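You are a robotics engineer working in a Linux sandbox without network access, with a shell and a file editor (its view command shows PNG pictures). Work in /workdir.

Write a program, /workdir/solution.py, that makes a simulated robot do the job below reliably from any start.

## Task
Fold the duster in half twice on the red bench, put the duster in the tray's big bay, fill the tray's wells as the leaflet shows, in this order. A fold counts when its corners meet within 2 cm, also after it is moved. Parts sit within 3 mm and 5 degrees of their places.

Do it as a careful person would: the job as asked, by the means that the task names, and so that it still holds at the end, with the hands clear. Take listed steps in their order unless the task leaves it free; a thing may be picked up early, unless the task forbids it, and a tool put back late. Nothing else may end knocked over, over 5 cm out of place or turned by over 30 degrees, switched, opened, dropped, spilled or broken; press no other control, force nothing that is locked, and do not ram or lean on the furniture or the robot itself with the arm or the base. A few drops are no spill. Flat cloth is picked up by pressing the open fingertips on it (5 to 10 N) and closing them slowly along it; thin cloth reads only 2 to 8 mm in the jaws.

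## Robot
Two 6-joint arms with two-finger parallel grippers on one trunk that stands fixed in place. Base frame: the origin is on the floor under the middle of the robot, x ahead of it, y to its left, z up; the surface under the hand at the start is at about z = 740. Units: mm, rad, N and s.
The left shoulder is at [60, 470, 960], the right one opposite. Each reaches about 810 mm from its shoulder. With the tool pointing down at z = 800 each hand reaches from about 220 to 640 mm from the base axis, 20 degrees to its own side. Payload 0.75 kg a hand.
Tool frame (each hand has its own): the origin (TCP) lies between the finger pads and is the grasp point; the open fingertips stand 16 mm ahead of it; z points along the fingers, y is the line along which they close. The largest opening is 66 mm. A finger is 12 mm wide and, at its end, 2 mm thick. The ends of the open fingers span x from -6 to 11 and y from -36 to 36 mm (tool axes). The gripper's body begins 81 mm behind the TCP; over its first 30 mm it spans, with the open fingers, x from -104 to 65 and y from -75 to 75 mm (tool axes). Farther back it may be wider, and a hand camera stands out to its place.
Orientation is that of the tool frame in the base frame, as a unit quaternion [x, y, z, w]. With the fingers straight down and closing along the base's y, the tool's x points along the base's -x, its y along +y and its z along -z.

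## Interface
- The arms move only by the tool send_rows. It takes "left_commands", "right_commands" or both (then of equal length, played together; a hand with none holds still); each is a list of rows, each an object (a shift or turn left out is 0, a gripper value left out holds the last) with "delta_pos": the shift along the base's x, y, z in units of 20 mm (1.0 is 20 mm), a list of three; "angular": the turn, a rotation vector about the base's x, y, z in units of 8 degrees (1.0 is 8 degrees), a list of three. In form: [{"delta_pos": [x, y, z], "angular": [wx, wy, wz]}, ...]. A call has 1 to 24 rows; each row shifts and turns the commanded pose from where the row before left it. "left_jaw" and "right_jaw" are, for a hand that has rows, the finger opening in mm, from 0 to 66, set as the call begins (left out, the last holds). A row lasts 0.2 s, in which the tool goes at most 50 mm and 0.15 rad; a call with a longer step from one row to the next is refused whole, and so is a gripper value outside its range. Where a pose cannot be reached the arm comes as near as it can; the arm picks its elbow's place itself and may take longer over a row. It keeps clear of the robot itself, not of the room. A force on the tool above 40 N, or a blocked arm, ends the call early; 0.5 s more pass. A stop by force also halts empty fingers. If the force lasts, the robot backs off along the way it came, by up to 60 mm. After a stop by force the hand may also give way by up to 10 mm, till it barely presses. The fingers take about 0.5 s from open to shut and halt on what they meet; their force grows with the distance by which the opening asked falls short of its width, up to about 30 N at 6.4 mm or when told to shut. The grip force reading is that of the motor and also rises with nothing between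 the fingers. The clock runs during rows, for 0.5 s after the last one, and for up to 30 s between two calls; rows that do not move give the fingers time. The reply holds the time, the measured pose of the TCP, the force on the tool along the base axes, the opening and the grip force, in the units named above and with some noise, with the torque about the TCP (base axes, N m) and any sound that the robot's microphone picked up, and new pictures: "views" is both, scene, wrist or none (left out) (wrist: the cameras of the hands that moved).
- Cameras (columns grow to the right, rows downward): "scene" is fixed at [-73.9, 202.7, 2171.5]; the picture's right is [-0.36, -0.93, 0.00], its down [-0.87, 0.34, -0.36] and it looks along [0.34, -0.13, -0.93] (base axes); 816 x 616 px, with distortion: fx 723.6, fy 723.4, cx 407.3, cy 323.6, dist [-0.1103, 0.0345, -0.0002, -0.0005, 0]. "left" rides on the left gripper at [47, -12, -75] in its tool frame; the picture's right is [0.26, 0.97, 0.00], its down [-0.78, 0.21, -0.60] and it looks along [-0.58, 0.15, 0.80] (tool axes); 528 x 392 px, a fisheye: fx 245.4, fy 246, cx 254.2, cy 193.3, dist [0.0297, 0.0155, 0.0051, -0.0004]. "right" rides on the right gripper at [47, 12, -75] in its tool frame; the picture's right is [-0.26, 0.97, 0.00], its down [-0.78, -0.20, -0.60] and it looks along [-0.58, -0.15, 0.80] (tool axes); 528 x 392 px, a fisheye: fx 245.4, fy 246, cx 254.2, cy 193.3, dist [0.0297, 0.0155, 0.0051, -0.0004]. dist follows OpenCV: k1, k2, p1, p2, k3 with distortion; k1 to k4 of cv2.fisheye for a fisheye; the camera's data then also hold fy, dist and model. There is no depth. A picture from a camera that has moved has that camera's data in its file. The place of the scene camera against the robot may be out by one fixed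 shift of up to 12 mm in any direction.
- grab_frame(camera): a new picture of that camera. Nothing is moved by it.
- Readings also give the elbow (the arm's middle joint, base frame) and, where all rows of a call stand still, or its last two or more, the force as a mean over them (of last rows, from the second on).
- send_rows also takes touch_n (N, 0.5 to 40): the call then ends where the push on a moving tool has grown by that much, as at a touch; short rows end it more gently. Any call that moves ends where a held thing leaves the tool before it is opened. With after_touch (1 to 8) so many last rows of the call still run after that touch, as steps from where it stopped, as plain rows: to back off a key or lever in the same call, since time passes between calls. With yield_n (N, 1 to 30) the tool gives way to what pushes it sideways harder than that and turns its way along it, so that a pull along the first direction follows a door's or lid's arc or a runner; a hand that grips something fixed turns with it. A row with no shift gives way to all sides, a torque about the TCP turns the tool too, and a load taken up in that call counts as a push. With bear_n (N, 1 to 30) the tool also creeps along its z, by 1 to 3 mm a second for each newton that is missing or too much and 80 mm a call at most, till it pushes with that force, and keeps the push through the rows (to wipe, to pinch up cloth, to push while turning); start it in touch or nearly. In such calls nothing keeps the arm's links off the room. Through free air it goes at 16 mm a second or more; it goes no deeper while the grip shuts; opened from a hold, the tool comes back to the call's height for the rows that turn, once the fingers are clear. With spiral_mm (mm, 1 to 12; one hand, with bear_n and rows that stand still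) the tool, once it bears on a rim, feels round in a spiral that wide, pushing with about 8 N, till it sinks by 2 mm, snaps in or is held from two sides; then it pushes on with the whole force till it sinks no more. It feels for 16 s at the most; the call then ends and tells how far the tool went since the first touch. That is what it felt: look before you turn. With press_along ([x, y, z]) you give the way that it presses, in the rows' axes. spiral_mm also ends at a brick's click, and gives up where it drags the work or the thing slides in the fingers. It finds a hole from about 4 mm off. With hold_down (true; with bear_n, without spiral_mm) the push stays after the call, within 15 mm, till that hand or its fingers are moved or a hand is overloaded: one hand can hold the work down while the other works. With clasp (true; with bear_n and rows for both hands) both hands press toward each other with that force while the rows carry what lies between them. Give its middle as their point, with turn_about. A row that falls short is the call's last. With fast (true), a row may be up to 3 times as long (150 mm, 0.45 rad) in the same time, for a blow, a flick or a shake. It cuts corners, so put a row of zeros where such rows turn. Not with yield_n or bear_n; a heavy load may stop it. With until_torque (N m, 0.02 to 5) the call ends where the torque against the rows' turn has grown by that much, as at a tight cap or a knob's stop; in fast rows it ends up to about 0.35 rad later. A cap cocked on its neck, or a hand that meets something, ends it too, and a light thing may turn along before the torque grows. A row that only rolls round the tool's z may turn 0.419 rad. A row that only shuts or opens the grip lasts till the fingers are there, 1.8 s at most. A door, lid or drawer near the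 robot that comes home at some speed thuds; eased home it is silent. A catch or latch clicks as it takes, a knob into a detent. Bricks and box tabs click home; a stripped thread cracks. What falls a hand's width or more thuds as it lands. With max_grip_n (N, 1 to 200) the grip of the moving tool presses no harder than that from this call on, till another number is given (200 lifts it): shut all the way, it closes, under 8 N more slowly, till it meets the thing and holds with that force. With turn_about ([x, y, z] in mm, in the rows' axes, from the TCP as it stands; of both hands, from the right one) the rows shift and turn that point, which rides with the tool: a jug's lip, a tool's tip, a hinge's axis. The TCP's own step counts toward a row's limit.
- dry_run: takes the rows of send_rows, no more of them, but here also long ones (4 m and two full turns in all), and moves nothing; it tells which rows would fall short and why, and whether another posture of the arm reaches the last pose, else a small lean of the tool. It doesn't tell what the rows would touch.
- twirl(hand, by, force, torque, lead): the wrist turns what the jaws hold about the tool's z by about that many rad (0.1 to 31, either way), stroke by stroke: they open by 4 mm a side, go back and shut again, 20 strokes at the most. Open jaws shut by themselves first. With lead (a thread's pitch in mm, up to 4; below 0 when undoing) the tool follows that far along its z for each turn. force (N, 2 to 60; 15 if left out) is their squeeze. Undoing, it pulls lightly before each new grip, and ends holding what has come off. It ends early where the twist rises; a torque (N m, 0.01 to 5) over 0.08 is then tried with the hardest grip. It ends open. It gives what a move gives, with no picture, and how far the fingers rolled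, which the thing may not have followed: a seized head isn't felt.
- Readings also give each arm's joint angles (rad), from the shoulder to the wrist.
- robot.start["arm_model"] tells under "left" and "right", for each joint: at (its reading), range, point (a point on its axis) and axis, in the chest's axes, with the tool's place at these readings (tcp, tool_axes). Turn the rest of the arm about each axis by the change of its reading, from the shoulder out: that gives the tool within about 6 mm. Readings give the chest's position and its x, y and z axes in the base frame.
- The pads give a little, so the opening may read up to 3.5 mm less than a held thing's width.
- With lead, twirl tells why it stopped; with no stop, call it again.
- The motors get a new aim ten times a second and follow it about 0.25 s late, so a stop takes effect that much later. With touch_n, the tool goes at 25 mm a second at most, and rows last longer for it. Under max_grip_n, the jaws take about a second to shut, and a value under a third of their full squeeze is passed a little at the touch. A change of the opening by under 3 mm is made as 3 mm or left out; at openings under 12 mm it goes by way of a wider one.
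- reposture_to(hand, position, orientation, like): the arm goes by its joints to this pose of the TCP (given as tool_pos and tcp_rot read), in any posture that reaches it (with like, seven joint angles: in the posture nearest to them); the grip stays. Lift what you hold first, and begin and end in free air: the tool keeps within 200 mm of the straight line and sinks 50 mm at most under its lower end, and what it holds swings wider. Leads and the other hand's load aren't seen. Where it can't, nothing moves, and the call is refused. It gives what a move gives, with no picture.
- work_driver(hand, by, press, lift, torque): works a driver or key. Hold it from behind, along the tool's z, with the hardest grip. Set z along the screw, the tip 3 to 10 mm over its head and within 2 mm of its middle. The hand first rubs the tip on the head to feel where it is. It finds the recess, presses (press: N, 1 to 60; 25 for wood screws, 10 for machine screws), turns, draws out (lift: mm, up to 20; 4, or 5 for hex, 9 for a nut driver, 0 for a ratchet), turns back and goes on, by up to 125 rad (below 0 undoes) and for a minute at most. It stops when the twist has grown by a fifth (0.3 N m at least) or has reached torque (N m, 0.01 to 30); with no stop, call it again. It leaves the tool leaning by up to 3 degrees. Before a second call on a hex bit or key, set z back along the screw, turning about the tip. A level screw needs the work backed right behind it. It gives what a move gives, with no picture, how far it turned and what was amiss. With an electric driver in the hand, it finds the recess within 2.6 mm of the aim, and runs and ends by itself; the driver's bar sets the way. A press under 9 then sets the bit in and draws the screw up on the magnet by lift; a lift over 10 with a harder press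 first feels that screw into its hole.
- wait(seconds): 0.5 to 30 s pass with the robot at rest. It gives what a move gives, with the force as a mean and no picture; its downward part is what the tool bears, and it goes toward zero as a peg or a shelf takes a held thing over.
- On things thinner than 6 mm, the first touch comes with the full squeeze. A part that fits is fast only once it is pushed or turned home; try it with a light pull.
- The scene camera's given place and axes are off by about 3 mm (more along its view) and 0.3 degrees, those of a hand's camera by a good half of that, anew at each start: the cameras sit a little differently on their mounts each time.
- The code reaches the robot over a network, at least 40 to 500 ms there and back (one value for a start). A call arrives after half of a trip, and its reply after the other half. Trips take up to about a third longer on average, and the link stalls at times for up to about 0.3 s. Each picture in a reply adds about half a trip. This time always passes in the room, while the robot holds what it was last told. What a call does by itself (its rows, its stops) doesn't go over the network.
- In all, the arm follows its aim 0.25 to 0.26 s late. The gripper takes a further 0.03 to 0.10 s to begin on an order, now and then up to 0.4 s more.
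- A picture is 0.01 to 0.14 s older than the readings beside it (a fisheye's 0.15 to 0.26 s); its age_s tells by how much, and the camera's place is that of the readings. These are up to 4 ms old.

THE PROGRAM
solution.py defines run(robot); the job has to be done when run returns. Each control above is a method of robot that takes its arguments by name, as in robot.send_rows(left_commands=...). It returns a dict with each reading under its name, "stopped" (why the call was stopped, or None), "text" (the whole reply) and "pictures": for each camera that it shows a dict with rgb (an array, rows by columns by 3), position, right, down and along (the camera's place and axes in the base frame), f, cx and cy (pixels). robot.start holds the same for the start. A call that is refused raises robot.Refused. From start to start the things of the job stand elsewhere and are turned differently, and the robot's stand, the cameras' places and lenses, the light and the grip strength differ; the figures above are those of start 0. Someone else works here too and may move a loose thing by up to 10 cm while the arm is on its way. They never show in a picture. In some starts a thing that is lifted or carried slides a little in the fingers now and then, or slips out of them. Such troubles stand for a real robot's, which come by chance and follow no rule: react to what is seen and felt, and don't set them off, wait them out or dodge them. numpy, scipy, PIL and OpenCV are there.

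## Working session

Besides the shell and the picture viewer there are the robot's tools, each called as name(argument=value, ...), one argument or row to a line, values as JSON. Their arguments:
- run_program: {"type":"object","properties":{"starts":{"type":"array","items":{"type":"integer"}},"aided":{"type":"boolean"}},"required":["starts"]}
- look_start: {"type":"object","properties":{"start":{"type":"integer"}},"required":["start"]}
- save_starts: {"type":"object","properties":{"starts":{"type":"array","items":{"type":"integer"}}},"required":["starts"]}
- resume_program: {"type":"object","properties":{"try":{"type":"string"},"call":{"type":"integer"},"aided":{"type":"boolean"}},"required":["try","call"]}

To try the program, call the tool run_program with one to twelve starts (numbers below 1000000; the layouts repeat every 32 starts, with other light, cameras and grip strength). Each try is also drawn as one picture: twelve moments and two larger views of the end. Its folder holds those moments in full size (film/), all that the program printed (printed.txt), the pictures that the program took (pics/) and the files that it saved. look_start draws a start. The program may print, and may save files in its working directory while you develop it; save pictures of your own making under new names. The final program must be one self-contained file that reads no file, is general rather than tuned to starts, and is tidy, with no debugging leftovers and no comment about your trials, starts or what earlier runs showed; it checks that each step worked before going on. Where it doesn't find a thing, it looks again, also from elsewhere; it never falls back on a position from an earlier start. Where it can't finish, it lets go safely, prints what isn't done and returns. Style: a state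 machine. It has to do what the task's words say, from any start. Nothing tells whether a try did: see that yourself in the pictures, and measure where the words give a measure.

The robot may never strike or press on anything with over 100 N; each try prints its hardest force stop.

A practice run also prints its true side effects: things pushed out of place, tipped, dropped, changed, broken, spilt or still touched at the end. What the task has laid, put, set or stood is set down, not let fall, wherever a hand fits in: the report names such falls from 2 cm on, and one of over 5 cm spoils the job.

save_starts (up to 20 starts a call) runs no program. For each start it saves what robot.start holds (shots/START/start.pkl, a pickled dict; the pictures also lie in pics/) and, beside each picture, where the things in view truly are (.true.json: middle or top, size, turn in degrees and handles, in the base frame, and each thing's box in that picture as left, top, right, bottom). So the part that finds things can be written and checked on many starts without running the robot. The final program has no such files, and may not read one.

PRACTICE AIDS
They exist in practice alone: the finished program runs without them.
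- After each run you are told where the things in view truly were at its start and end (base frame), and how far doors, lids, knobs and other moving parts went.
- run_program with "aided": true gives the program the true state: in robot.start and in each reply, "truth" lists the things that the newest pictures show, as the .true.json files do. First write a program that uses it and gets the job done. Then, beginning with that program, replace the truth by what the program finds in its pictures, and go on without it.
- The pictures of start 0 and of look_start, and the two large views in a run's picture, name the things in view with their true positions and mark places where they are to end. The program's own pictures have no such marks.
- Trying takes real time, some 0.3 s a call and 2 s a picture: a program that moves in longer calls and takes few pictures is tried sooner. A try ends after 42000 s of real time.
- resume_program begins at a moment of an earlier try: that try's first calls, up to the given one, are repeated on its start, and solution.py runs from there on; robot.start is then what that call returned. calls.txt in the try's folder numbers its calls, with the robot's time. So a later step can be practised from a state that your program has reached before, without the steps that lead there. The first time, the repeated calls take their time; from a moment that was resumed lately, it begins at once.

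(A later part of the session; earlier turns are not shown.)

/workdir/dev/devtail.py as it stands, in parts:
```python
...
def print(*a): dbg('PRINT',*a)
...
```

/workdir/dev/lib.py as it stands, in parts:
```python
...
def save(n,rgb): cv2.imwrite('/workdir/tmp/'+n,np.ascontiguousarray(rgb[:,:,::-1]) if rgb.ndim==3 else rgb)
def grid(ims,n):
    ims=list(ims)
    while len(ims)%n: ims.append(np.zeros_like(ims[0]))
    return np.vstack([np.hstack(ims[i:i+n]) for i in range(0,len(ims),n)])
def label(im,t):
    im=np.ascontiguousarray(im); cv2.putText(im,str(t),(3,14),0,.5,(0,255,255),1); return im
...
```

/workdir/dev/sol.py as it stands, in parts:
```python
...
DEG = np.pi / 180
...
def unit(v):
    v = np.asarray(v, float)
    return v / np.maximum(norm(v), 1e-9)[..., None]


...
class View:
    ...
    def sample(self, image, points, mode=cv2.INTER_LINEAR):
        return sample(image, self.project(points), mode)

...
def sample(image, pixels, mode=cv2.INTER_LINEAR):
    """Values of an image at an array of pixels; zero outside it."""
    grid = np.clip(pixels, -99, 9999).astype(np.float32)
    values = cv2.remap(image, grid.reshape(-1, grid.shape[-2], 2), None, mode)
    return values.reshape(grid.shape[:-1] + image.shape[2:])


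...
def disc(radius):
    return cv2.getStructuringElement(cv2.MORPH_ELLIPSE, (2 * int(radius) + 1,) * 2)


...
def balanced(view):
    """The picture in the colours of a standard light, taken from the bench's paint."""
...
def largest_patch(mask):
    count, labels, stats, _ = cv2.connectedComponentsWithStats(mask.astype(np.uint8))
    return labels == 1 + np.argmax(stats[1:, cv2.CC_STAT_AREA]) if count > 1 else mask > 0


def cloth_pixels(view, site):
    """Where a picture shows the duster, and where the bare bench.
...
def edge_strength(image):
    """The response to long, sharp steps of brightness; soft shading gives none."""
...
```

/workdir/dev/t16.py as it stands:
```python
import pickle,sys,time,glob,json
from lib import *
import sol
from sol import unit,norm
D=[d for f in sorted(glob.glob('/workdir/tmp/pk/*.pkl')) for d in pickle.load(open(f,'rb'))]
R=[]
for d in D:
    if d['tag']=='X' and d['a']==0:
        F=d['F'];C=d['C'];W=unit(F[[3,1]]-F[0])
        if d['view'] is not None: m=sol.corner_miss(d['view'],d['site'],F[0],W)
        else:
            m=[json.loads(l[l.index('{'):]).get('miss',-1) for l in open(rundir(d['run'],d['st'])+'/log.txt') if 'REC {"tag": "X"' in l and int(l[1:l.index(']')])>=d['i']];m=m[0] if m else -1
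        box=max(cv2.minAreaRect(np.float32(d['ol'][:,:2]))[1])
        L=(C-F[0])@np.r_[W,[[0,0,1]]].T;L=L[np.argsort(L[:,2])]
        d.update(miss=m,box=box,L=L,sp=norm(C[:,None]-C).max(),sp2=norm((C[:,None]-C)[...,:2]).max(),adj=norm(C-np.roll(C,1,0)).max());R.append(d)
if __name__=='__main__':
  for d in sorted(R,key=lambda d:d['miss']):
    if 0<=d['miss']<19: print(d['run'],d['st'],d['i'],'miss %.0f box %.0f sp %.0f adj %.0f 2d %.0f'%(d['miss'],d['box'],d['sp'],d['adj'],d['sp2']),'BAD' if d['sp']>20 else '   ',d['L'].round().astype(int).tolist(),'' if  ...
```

```bash
cd /workdir/dev; cat > t20.py <<'E'
from t16 import *
from sol import *
ims=[]
for d in sorted(R,key=lambda d:-d['sp']):
    if d['view'] is None: continue
    view,site,F=d['view'],d['site'],d['F'];ways=unit(F[[3,1]]-F[0]);step=.5
    marks = np.arange(-20, 180, step)
    points = F[0] + marks[:, None, None] * ways[0] + marks[:, None] * ways[1]
    cloth = largest_patch(view.sample(cloth_pixels(view, site)[0] & view.clear, points))
    g=view.sample(np.log(balanced(view)[..., :2].mean(-1) + 5), points, cv2.INTER_CUBIC)
    edges = edge_strength(g)
    beyond=np.s_[110:220,110:220]
    if not cloth[beyond].any(): continue
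    calm = np.uint8(cloth & (edges < 3.6 * min(np.median(edges[beyond][cloth[beyond]]), 0.0045)))
    inner=cv2.erode(np.uint8(cloth), disc(44));ruf=(inner>calm).sum()/4
    print(d['run'],d['st'],'sp%.0f m%.0f ruf%.0f'%(d['sp'],min(d['miss'],99),ruf),end=' | ') if d['sp']>45 or d['miss']<16.5 else 0
    if d['sp']>70 or d['sp']<12.5:
        im=view.sample(view.rgb,points);im[inner>calm]=[0,0,255];ims.append(label(cv2.resize(im,(260,260)),f"{d['run']} {d['st']} sp{d['sp']:.0f} r{ruf:.0f}"))
save('a.png',grid(ims,6))
E
python3 t20.py
```

```text
056 120 sp202 m99 ruf244 | 056 120 sp200 m7 ruf22 | 059 187 sp198 m99 ruf328 | 056 119 sp197 m20 ruf12 | 059 181 sp141 m99 ruf413 | 056 123 sp127 m99 ruf736 | 058 175 sp77 m99 ruf551 | 056 120 sp71 m99 ruf302 | 056 117 sp56 m26 ruf62 | 058 166 sp54 m20 ruf15 | 056 112 sp52 m44 ruf52 | 058 167 sp48 m99 ruf409 | 057 131 sp48 m19 ruf8 | 056 115 sp46 m20 ruf8 | 057 133 sp40 m4 ruf54 | 057 137 sp31 m15 ruf3 | 055 105 sp25 m12 ruf0 | 059 189 sp24 m14 ruf10 | 056 122 sp23 m14 ruf5 | 057 132 sp23 m13 ruf0 | 059 183 sp23 m8 ruf0 | 055 106 sp21 m6 ruf0 | 055 107 sp21 m13 ruf0 | 059 183 sp21 m8 ruf0 | 055 105 sp21 m12 ruf4 | 059 184 sp19 m4 ruf0 | 059 179 sp19 m12 ruf0 | 055 107 sp18 m10 ruf0 | 055 107 sp18 m12 ruf2 | 058 172 sp18 m14 ruf5 | 057 127 sp18 m13 ruf0 | 055 100 sp17 m15 ruf4 | 058 171 sp17 m11 ruf3 | 058 176 sp17 m8 ruf0 | 059 181 sp16 m16 ruf10 | 057 155 sp16 m12 ruf0 | 057 124 sp15 m7 ruf0 | 057 129 sp14 m12 ruf5 | 058 177 sp13 m6 ruf0 | 057 126 sp13 m9 ruf1 | 055 111 sp13 m7 ruf9 | 057 155 sp13 m10 ruf16 | 055 106 sp12 m11 ruf6 | 057 129 sp12 m8 ruf4 | 059 188 sp12 m9 ruf49 | 059 180 sp11 m6 ruf6 | 057 131 sp11 m15 ruf4 | 
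```

View /workdir/tmp/a.png

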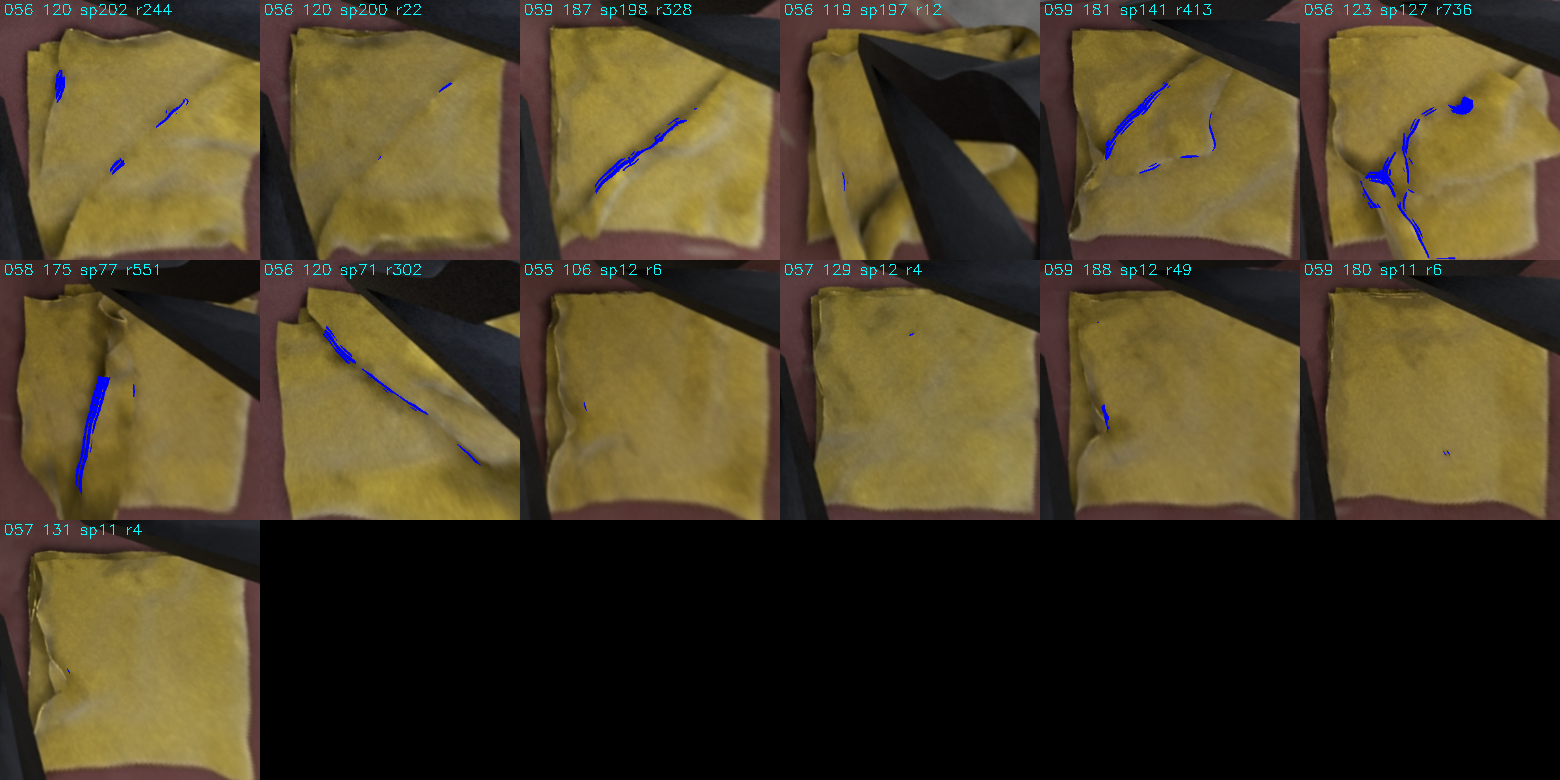

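```bash
cd /workdir/dev; cat > t21.py <<'E'
from t16 import *
from sol import *
def es(image,length,w=(1.6,4)):
    n=int(2.5*length);y, x = np.mgrid[-n:n+1, -n:n+1];responses = []
    for angle in np.arange(0, 180, 7.5) * DEG:
        u, v = x * np.cos(angle) + y * np.sin(angle), y * np.cos(angle) - x * np.sin(angle)
        narrow, wide = (u * np.exp(-(u / width) ** 2 / 2 - (v / length) ** 2 / 2) for width in w)
        responses.append(abs(cv2.filter2D(image, -1, narrow / (u * narrow).sum() - wide / (u * wide).sum())))
    return np.max(responses, 0)
for d in sorted(R,key=lambda d:-d['sp']):
    if d['view'] is None or not(d['sp']>45 or d['miss']<16.5): continue
    view,site,F=d['view'],d['site'],d['F'];ways=unit(F[[3,1]]-F[0]);step=.5
    marks = np.arange(-20, 180, step)
    points = F[0] + marks[:, None, None] * ways[0] + marks[:, None] * ways[1]
    cloth = largest_patch(view.sample(cloth_pixels(view, site)[0] & view.clear, points))
    g=view.sample(np.log(balanced(view)[..., :2].mean(-1) + 5), points, cv2.INTER_CUBIC)
    o=[]
    for k,length,er in ((1,5.5,30),(2,5.5,30),(4,5.5,30),(4,5.5,36),(2,14,36),(3,10,36),(4,8,40)):
        gs=cv2.resize(g,(400//k,400//k),interpolation=cv2.INTER_AREA);e=cv2.resize(es(gs,length),(400,400))
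        inner=cv2.erode(np.uint8(cloth), disc(er*2))>0
        o.append(e[inner].max(initial=0)*1000)
    print(d['run'],d['st'],'sp%3.0f'%d['sp'],np.round(o).astype(int))
E
python3 t21.py | paste - - | column -t -s$'\t'
```

```text
bash: column: command not found
```

```bash
cd /workdir/dev; python3 t21.py | paste - - 
```

```text
056 120 sp202 [27 38 32 31 23 25 25]	056 120 sp200 [20 27 24 21 15 19 18]
059 187 sp198 [33 68 76 76 54 65 65]	056 119 sp197 [0 0 0 0 0 0 0]
059 181 sp141 [70 71 64 64 60 61 58]	056 123 sp127 [66 71 55 50 34 42 36]
058 175 sp 77 [121 157 148 144 132 136 128]	056 120 sp 71 [77 71 70 68 55 61 52]
056 117 sp 56 [49 43 22 15  7 12  8]	058 166 sp 54 [12 18 26 16  9 14 15]
056 112 sp 52 [ 9 10 21  9  6  6  6]	058 167 sp 48 [89 99 88 15 10 20  9]
057 131 sp 48 [17 15 13 12  8  9  9]	056 115 sp 46 [10 13 17 17  8 11 13]
057 133 sp 40 [29 25 19 16 14 14 16]	057 137 sp 31 [16 14 13 12  8  9 10]
055 105 sp 25 [11 13 16 13  7 10 10]	059 189 sp 24 [16 16 13 13  9 10 12]
056 122 sp 23 [15 15 15 15 11 12 14]	057 132 sp 23 [13 16 23 16  9 12 15]
059 183 sp 23 [ 9  8 14 12  6  9 11]	055 106 sp 21 [ 7  7 15 10  5  7  6]
055 107 sp 21 [10  9 12 10  5  7  8]	059 183 sp 21 [10 10  8  8  7  7  7]
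055 105 sp 21 [13 21 23 20 10 13 13]	059 184 sp 19 [10 12 12 12  6  8 10]
059 179 sp 19 [10  9 10 10  5  6  8]	055 107 sp 18 [10 11 11 11  6  7  9]
055 107 sp 18 [12 17 23 11  8  8  8]	058 172 sp 18 [ 9 13 10 10  6  8  9]
057 127 sp 18 [ 8 12 12 12  9 11 11]	055 100 sp 17 [9 7 9 7 5 5 5]
058 171 sp 17 [15 15 19 16  7 10 13]	058 176 sp 17 [10 14 17 15 10 12 12]
059 181 sp 16 [19 17 34 26 10 18 21]	057 155 sp 16 [10 10  9  9  6  8  8]
057 124 sp 15 [15 14 15 14  8 10 12]	057 129 sp 14 [16 14 20 20  9 13 18]
058 177 sp 13 [10  9 11 11  6  8  8]	057 126 sp 13 [8 7 9 4 5 4 3]
055 111 sp 13 [14 12 12  9  7  7  7]	057 155 sp 13 [18 11  9  9  7  8  7]
055 106 sp 12 [11 15 19 12  8 10 10]	057 129 sp 12 [ 9 12 18 13  8 11  9]
059 188 sp 12 [12 13 20 15  8 11 13]	059 180 sp 11 [16 15 17 17 10 13 14]
057 131 sp 11 [ 9 10 16  7  5  6  6]	
```

```bash
cd /workdir/runs; for d in 058_* 059_*; do grep -E -B14 "PRINT (fold_again: the hands|shake_out: the duster (could|lies))" $d/log.txt | grep -E "PRINT|frame|near corner|first grip|pinched| go |>>" | tail -5 | sed "s/^/${d: -3} /; s/array//g; s/  */ /g" | cut -c1-170; done
```

```text
166 [714] go [(3.4, ([593., 174., 759.]), -45, 7), (2.0, ([592., -82., 762.]), 95, 22)]
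166 [721] frame [[513.0, 199.0], [984.0, -420.0], [609.0, -104.0], [629.0, 228.0]]
166 [721] first grip right [544. -54. 742.] 40
166 [728] pinched [2.0] [([541.5, -55.4, 752. ])]
166 [728] PRINT shake_out: the duster could not be lifted
167 [355] pinched [2.3] [([391.7, 34.5, 756.4])]
167 [369] pinched [2.0] [([389.8, 28.4, 754.4])]
167 [370] >> stopped in row 13 (left hand): the arm was blocked; the commanded pose is now the measured one
167 [370] go [(2.0, ([328., 63., 842.]), -17, 11), (2.3, ([561., -23., 894.]), 148, 32)]
167 [370] PRINT shake_out: the duster could not be moved: stopped in row 13 (left hand): the arm was blocked; the commanded pose is now the measured one
168 [225] go [(1.7, ([334., 199., 771.]), -85, 7), (1.9, ([351., -38., 770.]), 94, 17)]
168 [234] frame [[303.0, 239.0], [330.0, -76.0], [483.0, -65.0], [456.0, 256.0]]
168 [236] near corner [301. 234.9 742. ] [-1.8 -4.5 0. ] -0.08
168 [237] near corner [329.2 -74.7 742. ] [-0.6 1.1 0. ] 3.09
168 [237] PRINT fold_again: the hands can't get at the duster's edges
170 [712] PRINT fold_once: the duster's trailing hem did not lie flat
170 [723] frame [[323.0, 213.0], [323.0, -95.0], [624.0, -85.0], [625.0, 230.0]]
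170 [723] first grip right [552.2 -75.5 742. ] 40
170 [730] pinched [1.8] [([548.8, -73.8, 752.5])]
170 [730] PRINT shake_out: the duster could not be lifted
174 [264] go [(3.0, ([348., -0., 802.]), 8, 43), (2.6, ([456., 7., 810.]), 7, 9)]
174 [265] near corner [311. 78. 742.] [-5.3 1.7 0. ] 3.35
174 [266] go [(3.0, ([344., 1., 800.]), 8, 34), (2.6, ([451., 5., 800.]), 9, 14)]
174 [267] near corner [311.8 82.5 742. ] [0.8 4.5 0. ] 2.02
174 [267] PRINT fold_again: the hands have no room to hold the duster there
175 [127] go [(2.1, ([592., 167., 760.]), -49, 9), (1.8, ([595., -77., 764.]), 58, 23)]
175 [134] frame [[336.0, 135.0], [324.0, -98.0], [633.0, -93.0], [670.0, 162.0]]
175 [134] first grip right [552.8 -82. 742. ] 40
175 [142] pinched [1.8] [([548.4, -84.5, 750.2])]
175 [142] PRINT shake_out: the duster could not be lifted
179 [614] >> right hand out of reach, approached as far as the arm can: row 22 (row 22: the arm would meet the robot's body; short by 11.0 mm and 0.0 rad)
179 [614] PRINT stow: the duster could not be drawn into the tray
179 [621] frame [[748.0, -515.0], [784.0, -564.0], [881.0, -560.0], [797.0, -428.0]]
179 [621] PRINT shake_out: the duster lies out of reach
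180 [154] go [(1.5, ([323., 204., 768.]), -84, 8), (1.8, ([351., -32., 774.]), 96, 14)]
180 [163] frame [[288.0, 244.0], [322.0, -73.0], [472.0, -60.0], [443.0, 257.0]]
180 [165] near corner [288.4 233.2 742. ] [ 0.6 -11.3 0. ] 2.89
180 [166] near corner [316.4 -59. 742. ] [-5.7 14. 0. ] 8.77
180 [166] PRINT fold_again: the hands can't get at the duster's edges
182 [650] go [(2.0, ([349., -7., 799.]), 7, 41), (2.6, ([456., -1., 811.]), 5, 8)]
182 [651] near corner [316.5 76.9 742. ] [5.7 8.5 0. ] 3.26
182 [652] go [(2.0, ([353., 2., 800.]), 7, 41), (2.6, ([460., 10., 801.]), 6, 13)]
182 [653] near corner [316.3 76.5 742. ] [-0.1 -0.4 0. ] 4.33
182 [653] PRINT fold_again: the hands have no room to hold the duster there
189 [718] go [(2.2, ([336., 11., 799.]), 2, 40), (3.2, ([446., 11., 812.]), 0, 8)]
189 [719] near corner [288.1 73. 742. ] [-17.9 -16.5 0. ] 11.08
189 [720] go [(2.2, ([321., -4., 801.]), 1, 28), (3.2, ([428., -5., 799.]), 7, 23)]
189 [721] near corner [289. 87.2 742. ] [ 0.9 14.2 0. ] 8.80
189 [721] PRINT fold_again: the hands have no room to hold the duster there
```

```bash
cd /workdir/dev; wc -l src/*.py; du -sh /workdir; cat ed.py; cat build.sh; cat exp36.py
```

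```text
    48 src/00_head.py
   143 src/10_geom.py
   267 src/20_arm.py
    58 src/25_mask.py
   136 src/27_room.py
   251 src/30_world.py
   104 src/35_survey.py
   256 src/40_cloth.py
   254 src/43_pinch.py
   272 src/45_fold.py
   313 src/50_shapes.py
   344 src/55_parts.py
   334 src/60_job.py
  2780 total
5.4G	/workdir
def _p(f): return f if '.' in f else f'/workdir/dev/src/{f}.py'
def sub(f,*pairs):
    f=_p(f);s=open(f).read()
    for a,b in zip(pairs[::2],pairs[1::2]):
        assert a in s,(f,a);s=s.replace(a,b)
    open(f,'w').write(s)
def cut(f,a,b,new):
    f=_p(f);s=open(f).read();i=s.index(a);j=s.index(b,i) if b else len(s)
    open(f,'w').write(s[:i]+new+s[j:])
#!/bin/bash
# build.sh [experiment.py]  -> dev build ; build.sh final -> clean build
cd /workdir/dev
python3 - "$@" <<'P'
import sys,glob,re
src='\n\n'.join(open(f).read().rstrip('\n')+'\n' for f in sorted(glob.glob('src/*.py')))
open('sol.py','w').write(src+'\ndef dbg(*a):\n    if VERBOSE: print(*a)\nVERBOSE=False\ndef keep(*a): pass\n')
if sys.argv[1:]==['final']:
    src=''.join(l for l in src.splitlines(True) if not re.match(r'\s*(dbg|keep)\(',l))
    open('../solution.py','w').write(src)
elif sys.argv[1:]:
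    open('../solution.py','w').write(src+open('devtail.py').read()+''.join(open(f).read() for f in sys.argv[1:])+'\nrun=_wrap(run)\n')
P

class Job3(Job):
    STATES={k:(100,v[1]) for k,v in Job.STATES.items()}
    def smooth(s):
        rec('F2',p=1)
        return Job.smooth(s)
    def over(s): return s.rig.robot.tt>1250
    def slack(s): return 0
    def check_packet(s):
        s.outline=o=see_duster(s.rig,s.site)
        if not is_folded(o,2): return s.duster_step()
        m=open_corner_miss(s.rig,s.site,o);F=o.frame()
        rec('X',F=F,box=np.array(o.box()),miss=min(m,99))
        if max(o.box())<178 and (heading(F[2]-F[0])<-51*DEG or RNG.random()<.2): return 'stow'
        return 'done' if s.over() else 'shake_out'
    def check_bay(s):
        r=Job.check_bay(s);s.stowed=False;rec('near',box=np.array(s.outline.box()))
        return 'done' if s.over() else 'shake_out'
    def shake_out(s): return 'done' if s.rig.robot.tt>1400 else Job.shake_out(s)
    def read_duster(s): return 'done' if s.rig.robot.tt>1600 else Job.read_duster(s)
def run(robot):
    global RNG
    RNG=np.random.default_rng(int(abs(robot.start['left_tool_pos'][0])*1000+robot.start['right_tool_pos'][2]*10))
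    Job3(robot).work()
```

```bash
cd /workdir/dev; cat src/45_fold.py
```

```text
# ---------------------------------------------------------------- spreading the duster

def lay_flat(hold):
    front, length = hold.site.front, DUSTER - 24
    end = hold.site.hem + length - 10
    hold.lift(DUSTER, max(front + 60, 360), hold.site.lane)
    hold.draw_on(length + 15, hold.site.lane, (front + 90, 150), (end - 60, 90), (end, 12))
    release(hold.rig, hold.rig.arms)


def take_side(rig, site, outline, attempt):
    """Pinch one ply at both ends of a straight side; None if the duster has none within reach.

    A side that is too short is stretched a little, which draws its pleats out.
    """
    frame, plans = outline.frame(), []
    blunt = norm(outline.points - frame[:, None]).min(1)
    for i in (0, 1, 3) if outline.area > 0.55 * DUSTER ** 2 else (0,):
        ends = frame[[i, i - 3]]
        across, short = np.cross(unit(ends[0] - ends[1]), UP), DUSTER - 6 - norm(ends[0] - ends[1])
        fault = abs(short) / 25 + blunt[[i, i - 3]].max() / 20
        if fault > 3 or not outline.covers(np.linspace(*ends, 12)[1:-1] + across * 30).all():
            continue
        left, right = sorted(ends, key=lambda point: -point[1])
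        edges = {arm: Edge(point + across * 34, unit(right - left) * arm.side)
                 for arm, point in zip(rig.arms, (left, right))}
        cost, poses = plan_edges(site, edges, 20, 0.5)
        plans.append((cost / 2 + fault - abs(across[0]) * (-1) ** attempt / 2, short, edges, poses))
    _, short, edges, poses = min(plans, key=lambda plan: plan[0], default=[None] * 4)
    if not poses or outline.area < 0.42 * DUSTER ** 2:
        return None
    dbg("take side", [plan[:2] for plan in plans], [edge.point for edge in edges.values()])
    poses = find_edges(rig, site, edges, poses)
    pinch(rig, poses, EDGE_GAP)
    check_holding(poses)
    hold = Hold(rig, site)
    hold.span += np.clip(short, 0, 25) - sum(EDGE_GAP / 2 * abs(arm.axes[:, 1] @ edge.inward)
                                             for arm, edge in edges.items())
    return hold


def edge_spots(outline):
    """Places just inside the outline, a hand's width from a corner: (fault, point, inward)."""
    spots = []
    for corner, sign in itertools.product(outline.corners(), (1, -1)):
        run = outline.stretch(corner.index + sign * 75 - 15, corner.index + sign * 75 + 15)
        point, way = run.mean(0), unit(run[-1] - run[0])
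        inward = np.cross(UP, way) * (1 if outline.covers(point + np.cross(UP, way) * 8)[0] else -1)
        bend = abs(unit(point - corner.point) @ inward) + (75 - norm(point - corner.point)) / 30
        spots.append((bend + abs(corner.angle - 85 * DEG), point + inward * 12, inward))
    return spots


def pinch_nearest_corner(rig, site, arm, middle):
    """Have a hand pinch the corner of the duster that lies nearest to the robot."""
    travel(rig, {arm: arm.gazing(middle + [-10, arm.side * 150, 210], middle, below=5 * DEG)},
           jaws={arm: OPEN})
    outline = Outline([rig.look(arm), rig.overview()], site)
    short = max(site.front + 45, 300) - outline.points[:, 0].min()
    if short > 0:
        holder = rig.other(arm)
        pose = holder.eased(tip_of(holder) + np.array([0.6, 0, 0.9]) * (short + 15), yaw_of(holder.axes),
                            most=80 * DEG, tip=TIP)
        rig.move({holder: [pose or holder.aim]}, speed=80, rest=2)
        dbg("drawn further", short, pose is not None)
        outline = Outline([rig.look(arm), rig.overview()], site)
    keep("outline", outline)
    corner = min(filter(outline.is_free, outline.corners(150 * DEG)),
                 key=lambda corner: corner.point[0], default=None)
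    if corner is None:
        raise Trouble("the duster trails no corner")
    dbg("nearest corner", corner.point, corner.angle / DEG)
    return pinch_corner(rig, site, arm, corner, CORNER_GAP)


def pinch_heap(rig, site, outline, attempt):
    """Pinch a heaped duster beside one of its corners; a tight bundle, whose sides are creases,
    by its top ply. Gives the arm that did it."""
    width, length = outline.box()
    if (length < 0.8 * DUSTER or attempt and width < 0.55 * DUSTER) and attempt % 4 < 3:
        corners = sorted(outline.corners(), key=lambda corner: corner.point @ [3, -1, 0])
        spots = [(0, corner.point + corner.inward * 42 + corner.sides[attempt % 2] * 45, corner.inward)
                 for corner in corners]
        gap, skipped = 30 + 6 * (attempt % 4), attempt // 4
    else:
        spots = sorted(edge_spots(outline), key=lambda spot: spot[0] + (spot[1][1] - site.lane) / 400)
        gap, skipped = 40, attempt % 3
    for _, point, inward in spots[skipped:] + spots + [(0, outline.middle, along(0))]:
        for arm in sorted(rig.arms, key=lambda arm: arm.side * (site.lane + 40 - point[1])):
            for _, pose in pinch_poses(arm, site, point, heading(inward), gap):
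                dbg("first grip", arm.name, point, gap)
                hover(rig, site, {arm: pose})
                pinch(rig, {arm: pose}, gap)
                check_holding([arm])
                return arm
    raise Trouble("the duster lies out of reach")


def shake_out(rig, site, outline, attempt):
    """Take a heaped duster by two neighbouring corners.

    Hung from a point beside one corner, it trails the opposite corner. Stretched between these
    two it falls in a lopsided fold that bares a third corner, next to the second.
    """
    front, y = site.front, site.lane
    first = pinch_heap(rig, site, outline, attempt)
    second, yaw, start = rig.other(first), yaw_of(first.axes), (outline.middle + tip_of(first)) / 2
    lane = first.side * 30 + y * 0.7
    route = [first.eased(np.array([x, y, BENCH_Z + height]), yaw, most=80 * DEG, tip=TIP) for x, y, height in (
        (min(start[0], 480), start[1], 240), (front + 60, lane, 420), (front - 50, lane, 420),
        (front - 25, lane, 230), (front + 120, lane, 170),
        (max(front, 270) + 315, lane + first.side * 40, 140))]
    if not all(route) or not rig.move({first: route}, speed=110):
        raise Trouble("the duster could not be lifted")
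    check_holding([first])
    twists = {second: pinch_nearest_corner(rig, site, second, np.array([front + 130, lane, CLOTH_Z]))}
    hold = Hold(rig, site, min(norm(tip_of(first) - tip_of(second)) + 25, 350),
                {first: yaw, second: -second.side * np.pi / 2})
    hold.lift(245, max(front + 60, 360), y + 15)
    hold.draw_on(245, y + 15, (front + 90, 80), (max(front + 50, 330) + 203, 50))
    release(rig, [first])
    twists[first] = pinch_nearest_corner(rig, site, first, np.array([front + 110, y, CLOTH_Z]))
    yaws = {arm: twists[arm] - arm.side * np.pi / 4 for arm in rig.arms}
    gathered = sum(CORNER_GAP * (CORNER_DEPTH / np.sqrt(2) + abs(np.cos(yaw)) / 2) for yaw in yaws.values())
    dbg("spans", DUSTER - 10 - gathered, norm(hold.line()))
    return Hold(rig, site, min(DUSTER - 10 - gathered, norm(hold.line()) + 15), yaws)


# ---------------------------------------------------------------- folding the duster

HEM_MARGIN, END_MARGIN = 36.0, 34.0     # from a corner to the hand that holds it
END_SAG = 2.0           # how much of its margin a held end loses by hanging in a curve
HEM_SKEW = 1.7 * DEG    # how far the trailing hem swings as the held one is laid on it
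STAGGER = 2.0           # of the first fold's plies, against what the second fold makes them slide
# The ways of the held edge, as (distance from the trailing edge, height). Their tops set the crease.
FIRST_ARC = ((138, 140), (160, 116), (98, 98), (58, 60))
SECOND_ARC = ((135, 135), (160, 132), (117, 100), (78, 60))
WIPE_GAP = 24.0
WIPE_LINES = (115, 27)  # from the near edge
LET_GO_HEIGHT = 11.0


def hem_poses(rig, site, points, inward, gap, bite, facings):
    """Poses that shut across a hem at these points (arm -> point), the cameras facing given ways."""
    ridge = heading(inward) + np.pi / 2
    _, poses = best_pair({arm: pinch_poses(arm, site, point + inward * (bite - gap / 2), ridge, gap,
                                           facing(facings[arm], 8)) for arm, point in points.items()}, gap)
    return find_edges(rig, site, {arm: Edge(point, inward) for arm, point in points.items()}, poses)


def drop_hem(hold):
    """Open the jaws a little above the cloth, which lets what they had gathered unfold."""
    hold.rig.grip(dict.fromkeys(hold.last, 50), rows=5)
    hold.rig.move({arm: [aloft(arm, shifted(pose, UP * 40), 0)] for arm, pose in hold.last.items()}, speed=60)


def fold_once(rig, site, corners):
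    """Hang the spread duster from its near hem, draw its lower half onto the bench and lay the
    held hem over the trailing one."""
    (_, way, ahead), length, y = edge_axes(corners), DUSTER - HEM_BITE, site.strip_y
    points = {arm: corner.point - way * arm.side * HEM_MARGIN for arm, corner in corners.items()}
    keep("rec", "before", dict(margin=HEM_MARGIN))
    pinch(rig, hem_poses(rig, site, points, ahead, HEM_GAP, HEM_BITE, {arm: -way * arm.side for arm in points}),
          HEM_GAP)
    check_holding(rig.arms)
    hold = Hold(rig, site, DUSTER - 2 * HEM_MARGIN - 5)
    hold.lift(length, max(site.front + 60, hold.middle()[0]), y)
    hold.draw_on(length, y, (site.front + 90, 150), (site.hem + length - 40, 100))
    middle, way, ahead = np.array([site.hem + 10, y, CLOTH_Z]), along(np.pi / 2), along(0)

    def over(short, height):
        return hold.at(*(middle + ahead * short + way * STAGGER)[:2], height, heading(ahead) + HEM_SKEW)

    for arc in (FIRST_ARC[1:], FIRST_ARC):
        hold.go(*(over(*step) for step in arc), speed=80, rest=2)
        ends = {arm: CloseLook(rig.look(arm), site, middle + way * arm.side * DUSTER / 2,
                               np.array([ahead, -way * arm.side])) for arm in rig.arms}
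        keep("rec", "over", dict(ends=np.array([e.point for e in ends.values()]), blunt=np.array([min(e.blunt, 99) for e in ends.values()])))
        middle, way, ahead = edge_axes(ends)
        if not is_flat_hem(ends, 22):
            hold.go(hold.at(site.hem + length - 40, y, 90), hold.at(site.hem + length, y, 12))
            release(rig, rig.arms)
            raise Trouble("the duster's trailing hem did not lie flat")
    for _ in range(2):
        hold.go(over(HEM_BITE - 6, 30), speed=60, rest=2)
    drop_hem(hold)
    keep("rec", "laid", dict(h=30, x=[rig.look(a) and 0 for a in rig.arms]))


def fold_again(rig, site, corners):
    """Lift the once folded duster's right end, draw its left end into the reach of both hands
    and lay the one on the other."""
    (_, way, ahead), corner = edge_axes(corners), corners[rig.right].point
    points = {rig.left: corner + ahead * END_MARGIN, rig.right: corner + ahead * (DUSTER / 2 - 14)}
    keep("rec", "strip", dict(margin=END_MARGIN))
    scoop(rig, hem_poses(rig, site, points, way, SCOOP_GAP, SCOOP_BITE, dict.fromkeys(points, ahead)), way)
    check_holding(rig.arms)
    if rig.left.gap > LOOSE_GAP + 1:
        raise Trouble("the left hand does not hold both plies fast")
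    hold = Hold(rig, site, norm(points[rig.left] - points[rig.right]) - 2)

    tail = corner + way * 146

    def over(short, height):
        spot = tail + ahead * (END_MARGIN - END_SAG + hold.span / 2) - way * short
        return hold.at(*spot[:2], height, heading(way))

    for arc in (((134, 80), (187, 160), *SECOND_ARC[1:]), SECOND_ARC):
        hold.go(*(over(*step) for step in arc), speed=80, rest=2)
        seen = CloseLook(rig.look(rig.left), site, tail, np.array([ahead, -way]))
        tail, ahead = seen.point, unit(ahead + 2 * seen.side())
        way = np.cross(UP, ahead)
        keep("rec", "over", dict(ends=seen.point, blunt=np.array([seen.blunt]), gaps=[a.gap for a in rig.arms], a=round(heading(ahead) / DEG)))
    keep("rec", "again", dict(ends=tail))
    lay_end(hold, over, way)
    keep("rec", "laid", dict(h=LET_GO_HEIGHT, x=rig.look(rig.left) and 0))


def lay_end(hold, over, way):
    """Bring the held end low and draw the loosened jaws off it, which unrolls what they gathered."""
    rig = hold.rig
    beyond = over(-12, LET_GO_HEIGHT)
    for short, rise in ((20, 9), (12, 0)):
        hold.go(both_shifted(beyond, UP * rise - way * (SCOOP_BITE + short)), speed=60, rest=2)
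    keep("rec", "down2", dict(tips=np.array([tip_of(a) for a in rig.arms]), x=rig.look(rig.left) and 0))
    rig.grip(dict.fromkeys(rig.arms, 18), rows=4)
    rig.move({arm: [pose, aloft(arm, shifted(pose, UP * 50), 0)] for arm, pose in beyond.items()}, speed=50)


def smooth(rig, site, end, way):
    """Stroke the duster flat, this way toward a point of its left or right edge, while the other
    hand holds it down."""
    arm, holder = sorted(rig.arms, key=lambda arm: -arm.side * way[1])
    stroke, back = way * 88, heading(-way)
    _, poses = best_pair({
        arm: [(cost, pose) for cost, pose in pinch_poses(arm, site, end - way * 68, back, WIPE_GAP,
                                                         facing(way, 3, -28 * DEG))
              if room(shifted(pose, stroke), WIPE_GAP, site.blocks()) > 5],
        holder: pinch_poses(holder, site, end - way * 139, back, 14, facing(-way, 3, -21 * DEG))}, WIPE_GAP)
    if not poses:
        raise Trouble("the hands have no room to smooth the duster")
    travel(rig, {arm: shifted(poses[arm], UP * 45 + way * 40), holder: shifted(poses[holder], UP * 30)},
           jaws={arm: WIPE_GAP, holder: 14})
    press(rig, {holder: shifted(poses[holder], UP * 2)})
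    rig.move({arm: [shifted(poses[arm], UP * 24)]})
    rig.move({arm: [shifted(poses[arm], step) for step in (UP, stroke + UP, stroke + UP * 55)]}, speed=50)
    rig.move({holder: [shifted(poses[holder], UP * 50)]}, speed=80)


def stow(rig, site, corner):
    """Scoop up the folded duster's closed corner, swing the duster in line with its way and draw it
    over the tray's rim into the big bay."""
    arm, way, ridge = rig.right, along(site.tray[2] - np.pi / 4), heading(corner.inward) + np.pi / 2
    choices = pinch_poses(arm, site, corner.point + corner.inward * (STOW_BITE - SCOOP_GAP / 2), ridge, SCOOP_GAP,
                          lambda yaw, pitch: 8 * abs(wrap(yaw - ridge, np.pi)))
    if not choices:
        raise Trouble("the right hand can't get at the folded duster")
    pose = choices[0][1]
    seen = hover(rig, site, {arm: pose})[arm].corner_near(corner.point, corner.inward, 30) or corner
    scoop(rig, {arm: shifted(pose, at_height(seen.point - corner.point, 0))}, corner.inward)
    check_holding([arm])
    keep("rec", "Xs", dict(v=1, g=arm.gap))
    yaw = heading(-way) + wrap(yaw_of(pose[1]) - heading(corner.inward))
    end = site.on_tray(*BIG_BAY[:2], TRAY_FLOOR_Z) + way * (110 - STOW_BITE)
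    swing = along(heading(corner.inward) + 50 * DEG) * 220 * max(wrap(heading(way) - heading(corner.inward)), 0)
    places = [end - way * back + UP * height for back, height in ((280, 55), (200, 62), (120, 62), (50, 45), (0, 14))
              if back < max((end - tip_of(arm) - swing) @ way - 20, 60)]
    route = [arm.eased(place, yaw, tip=TIP) for place in (tip_of(arm) + swing + UP * 10, *places)]
    if not route[-1] or not rig.move({arm: list(filter(None, route))}, speed=60):
        raise Trouble("the duster could not be drawn into the tray")
    check_holding([arm])
    release(rig, [arm])
```

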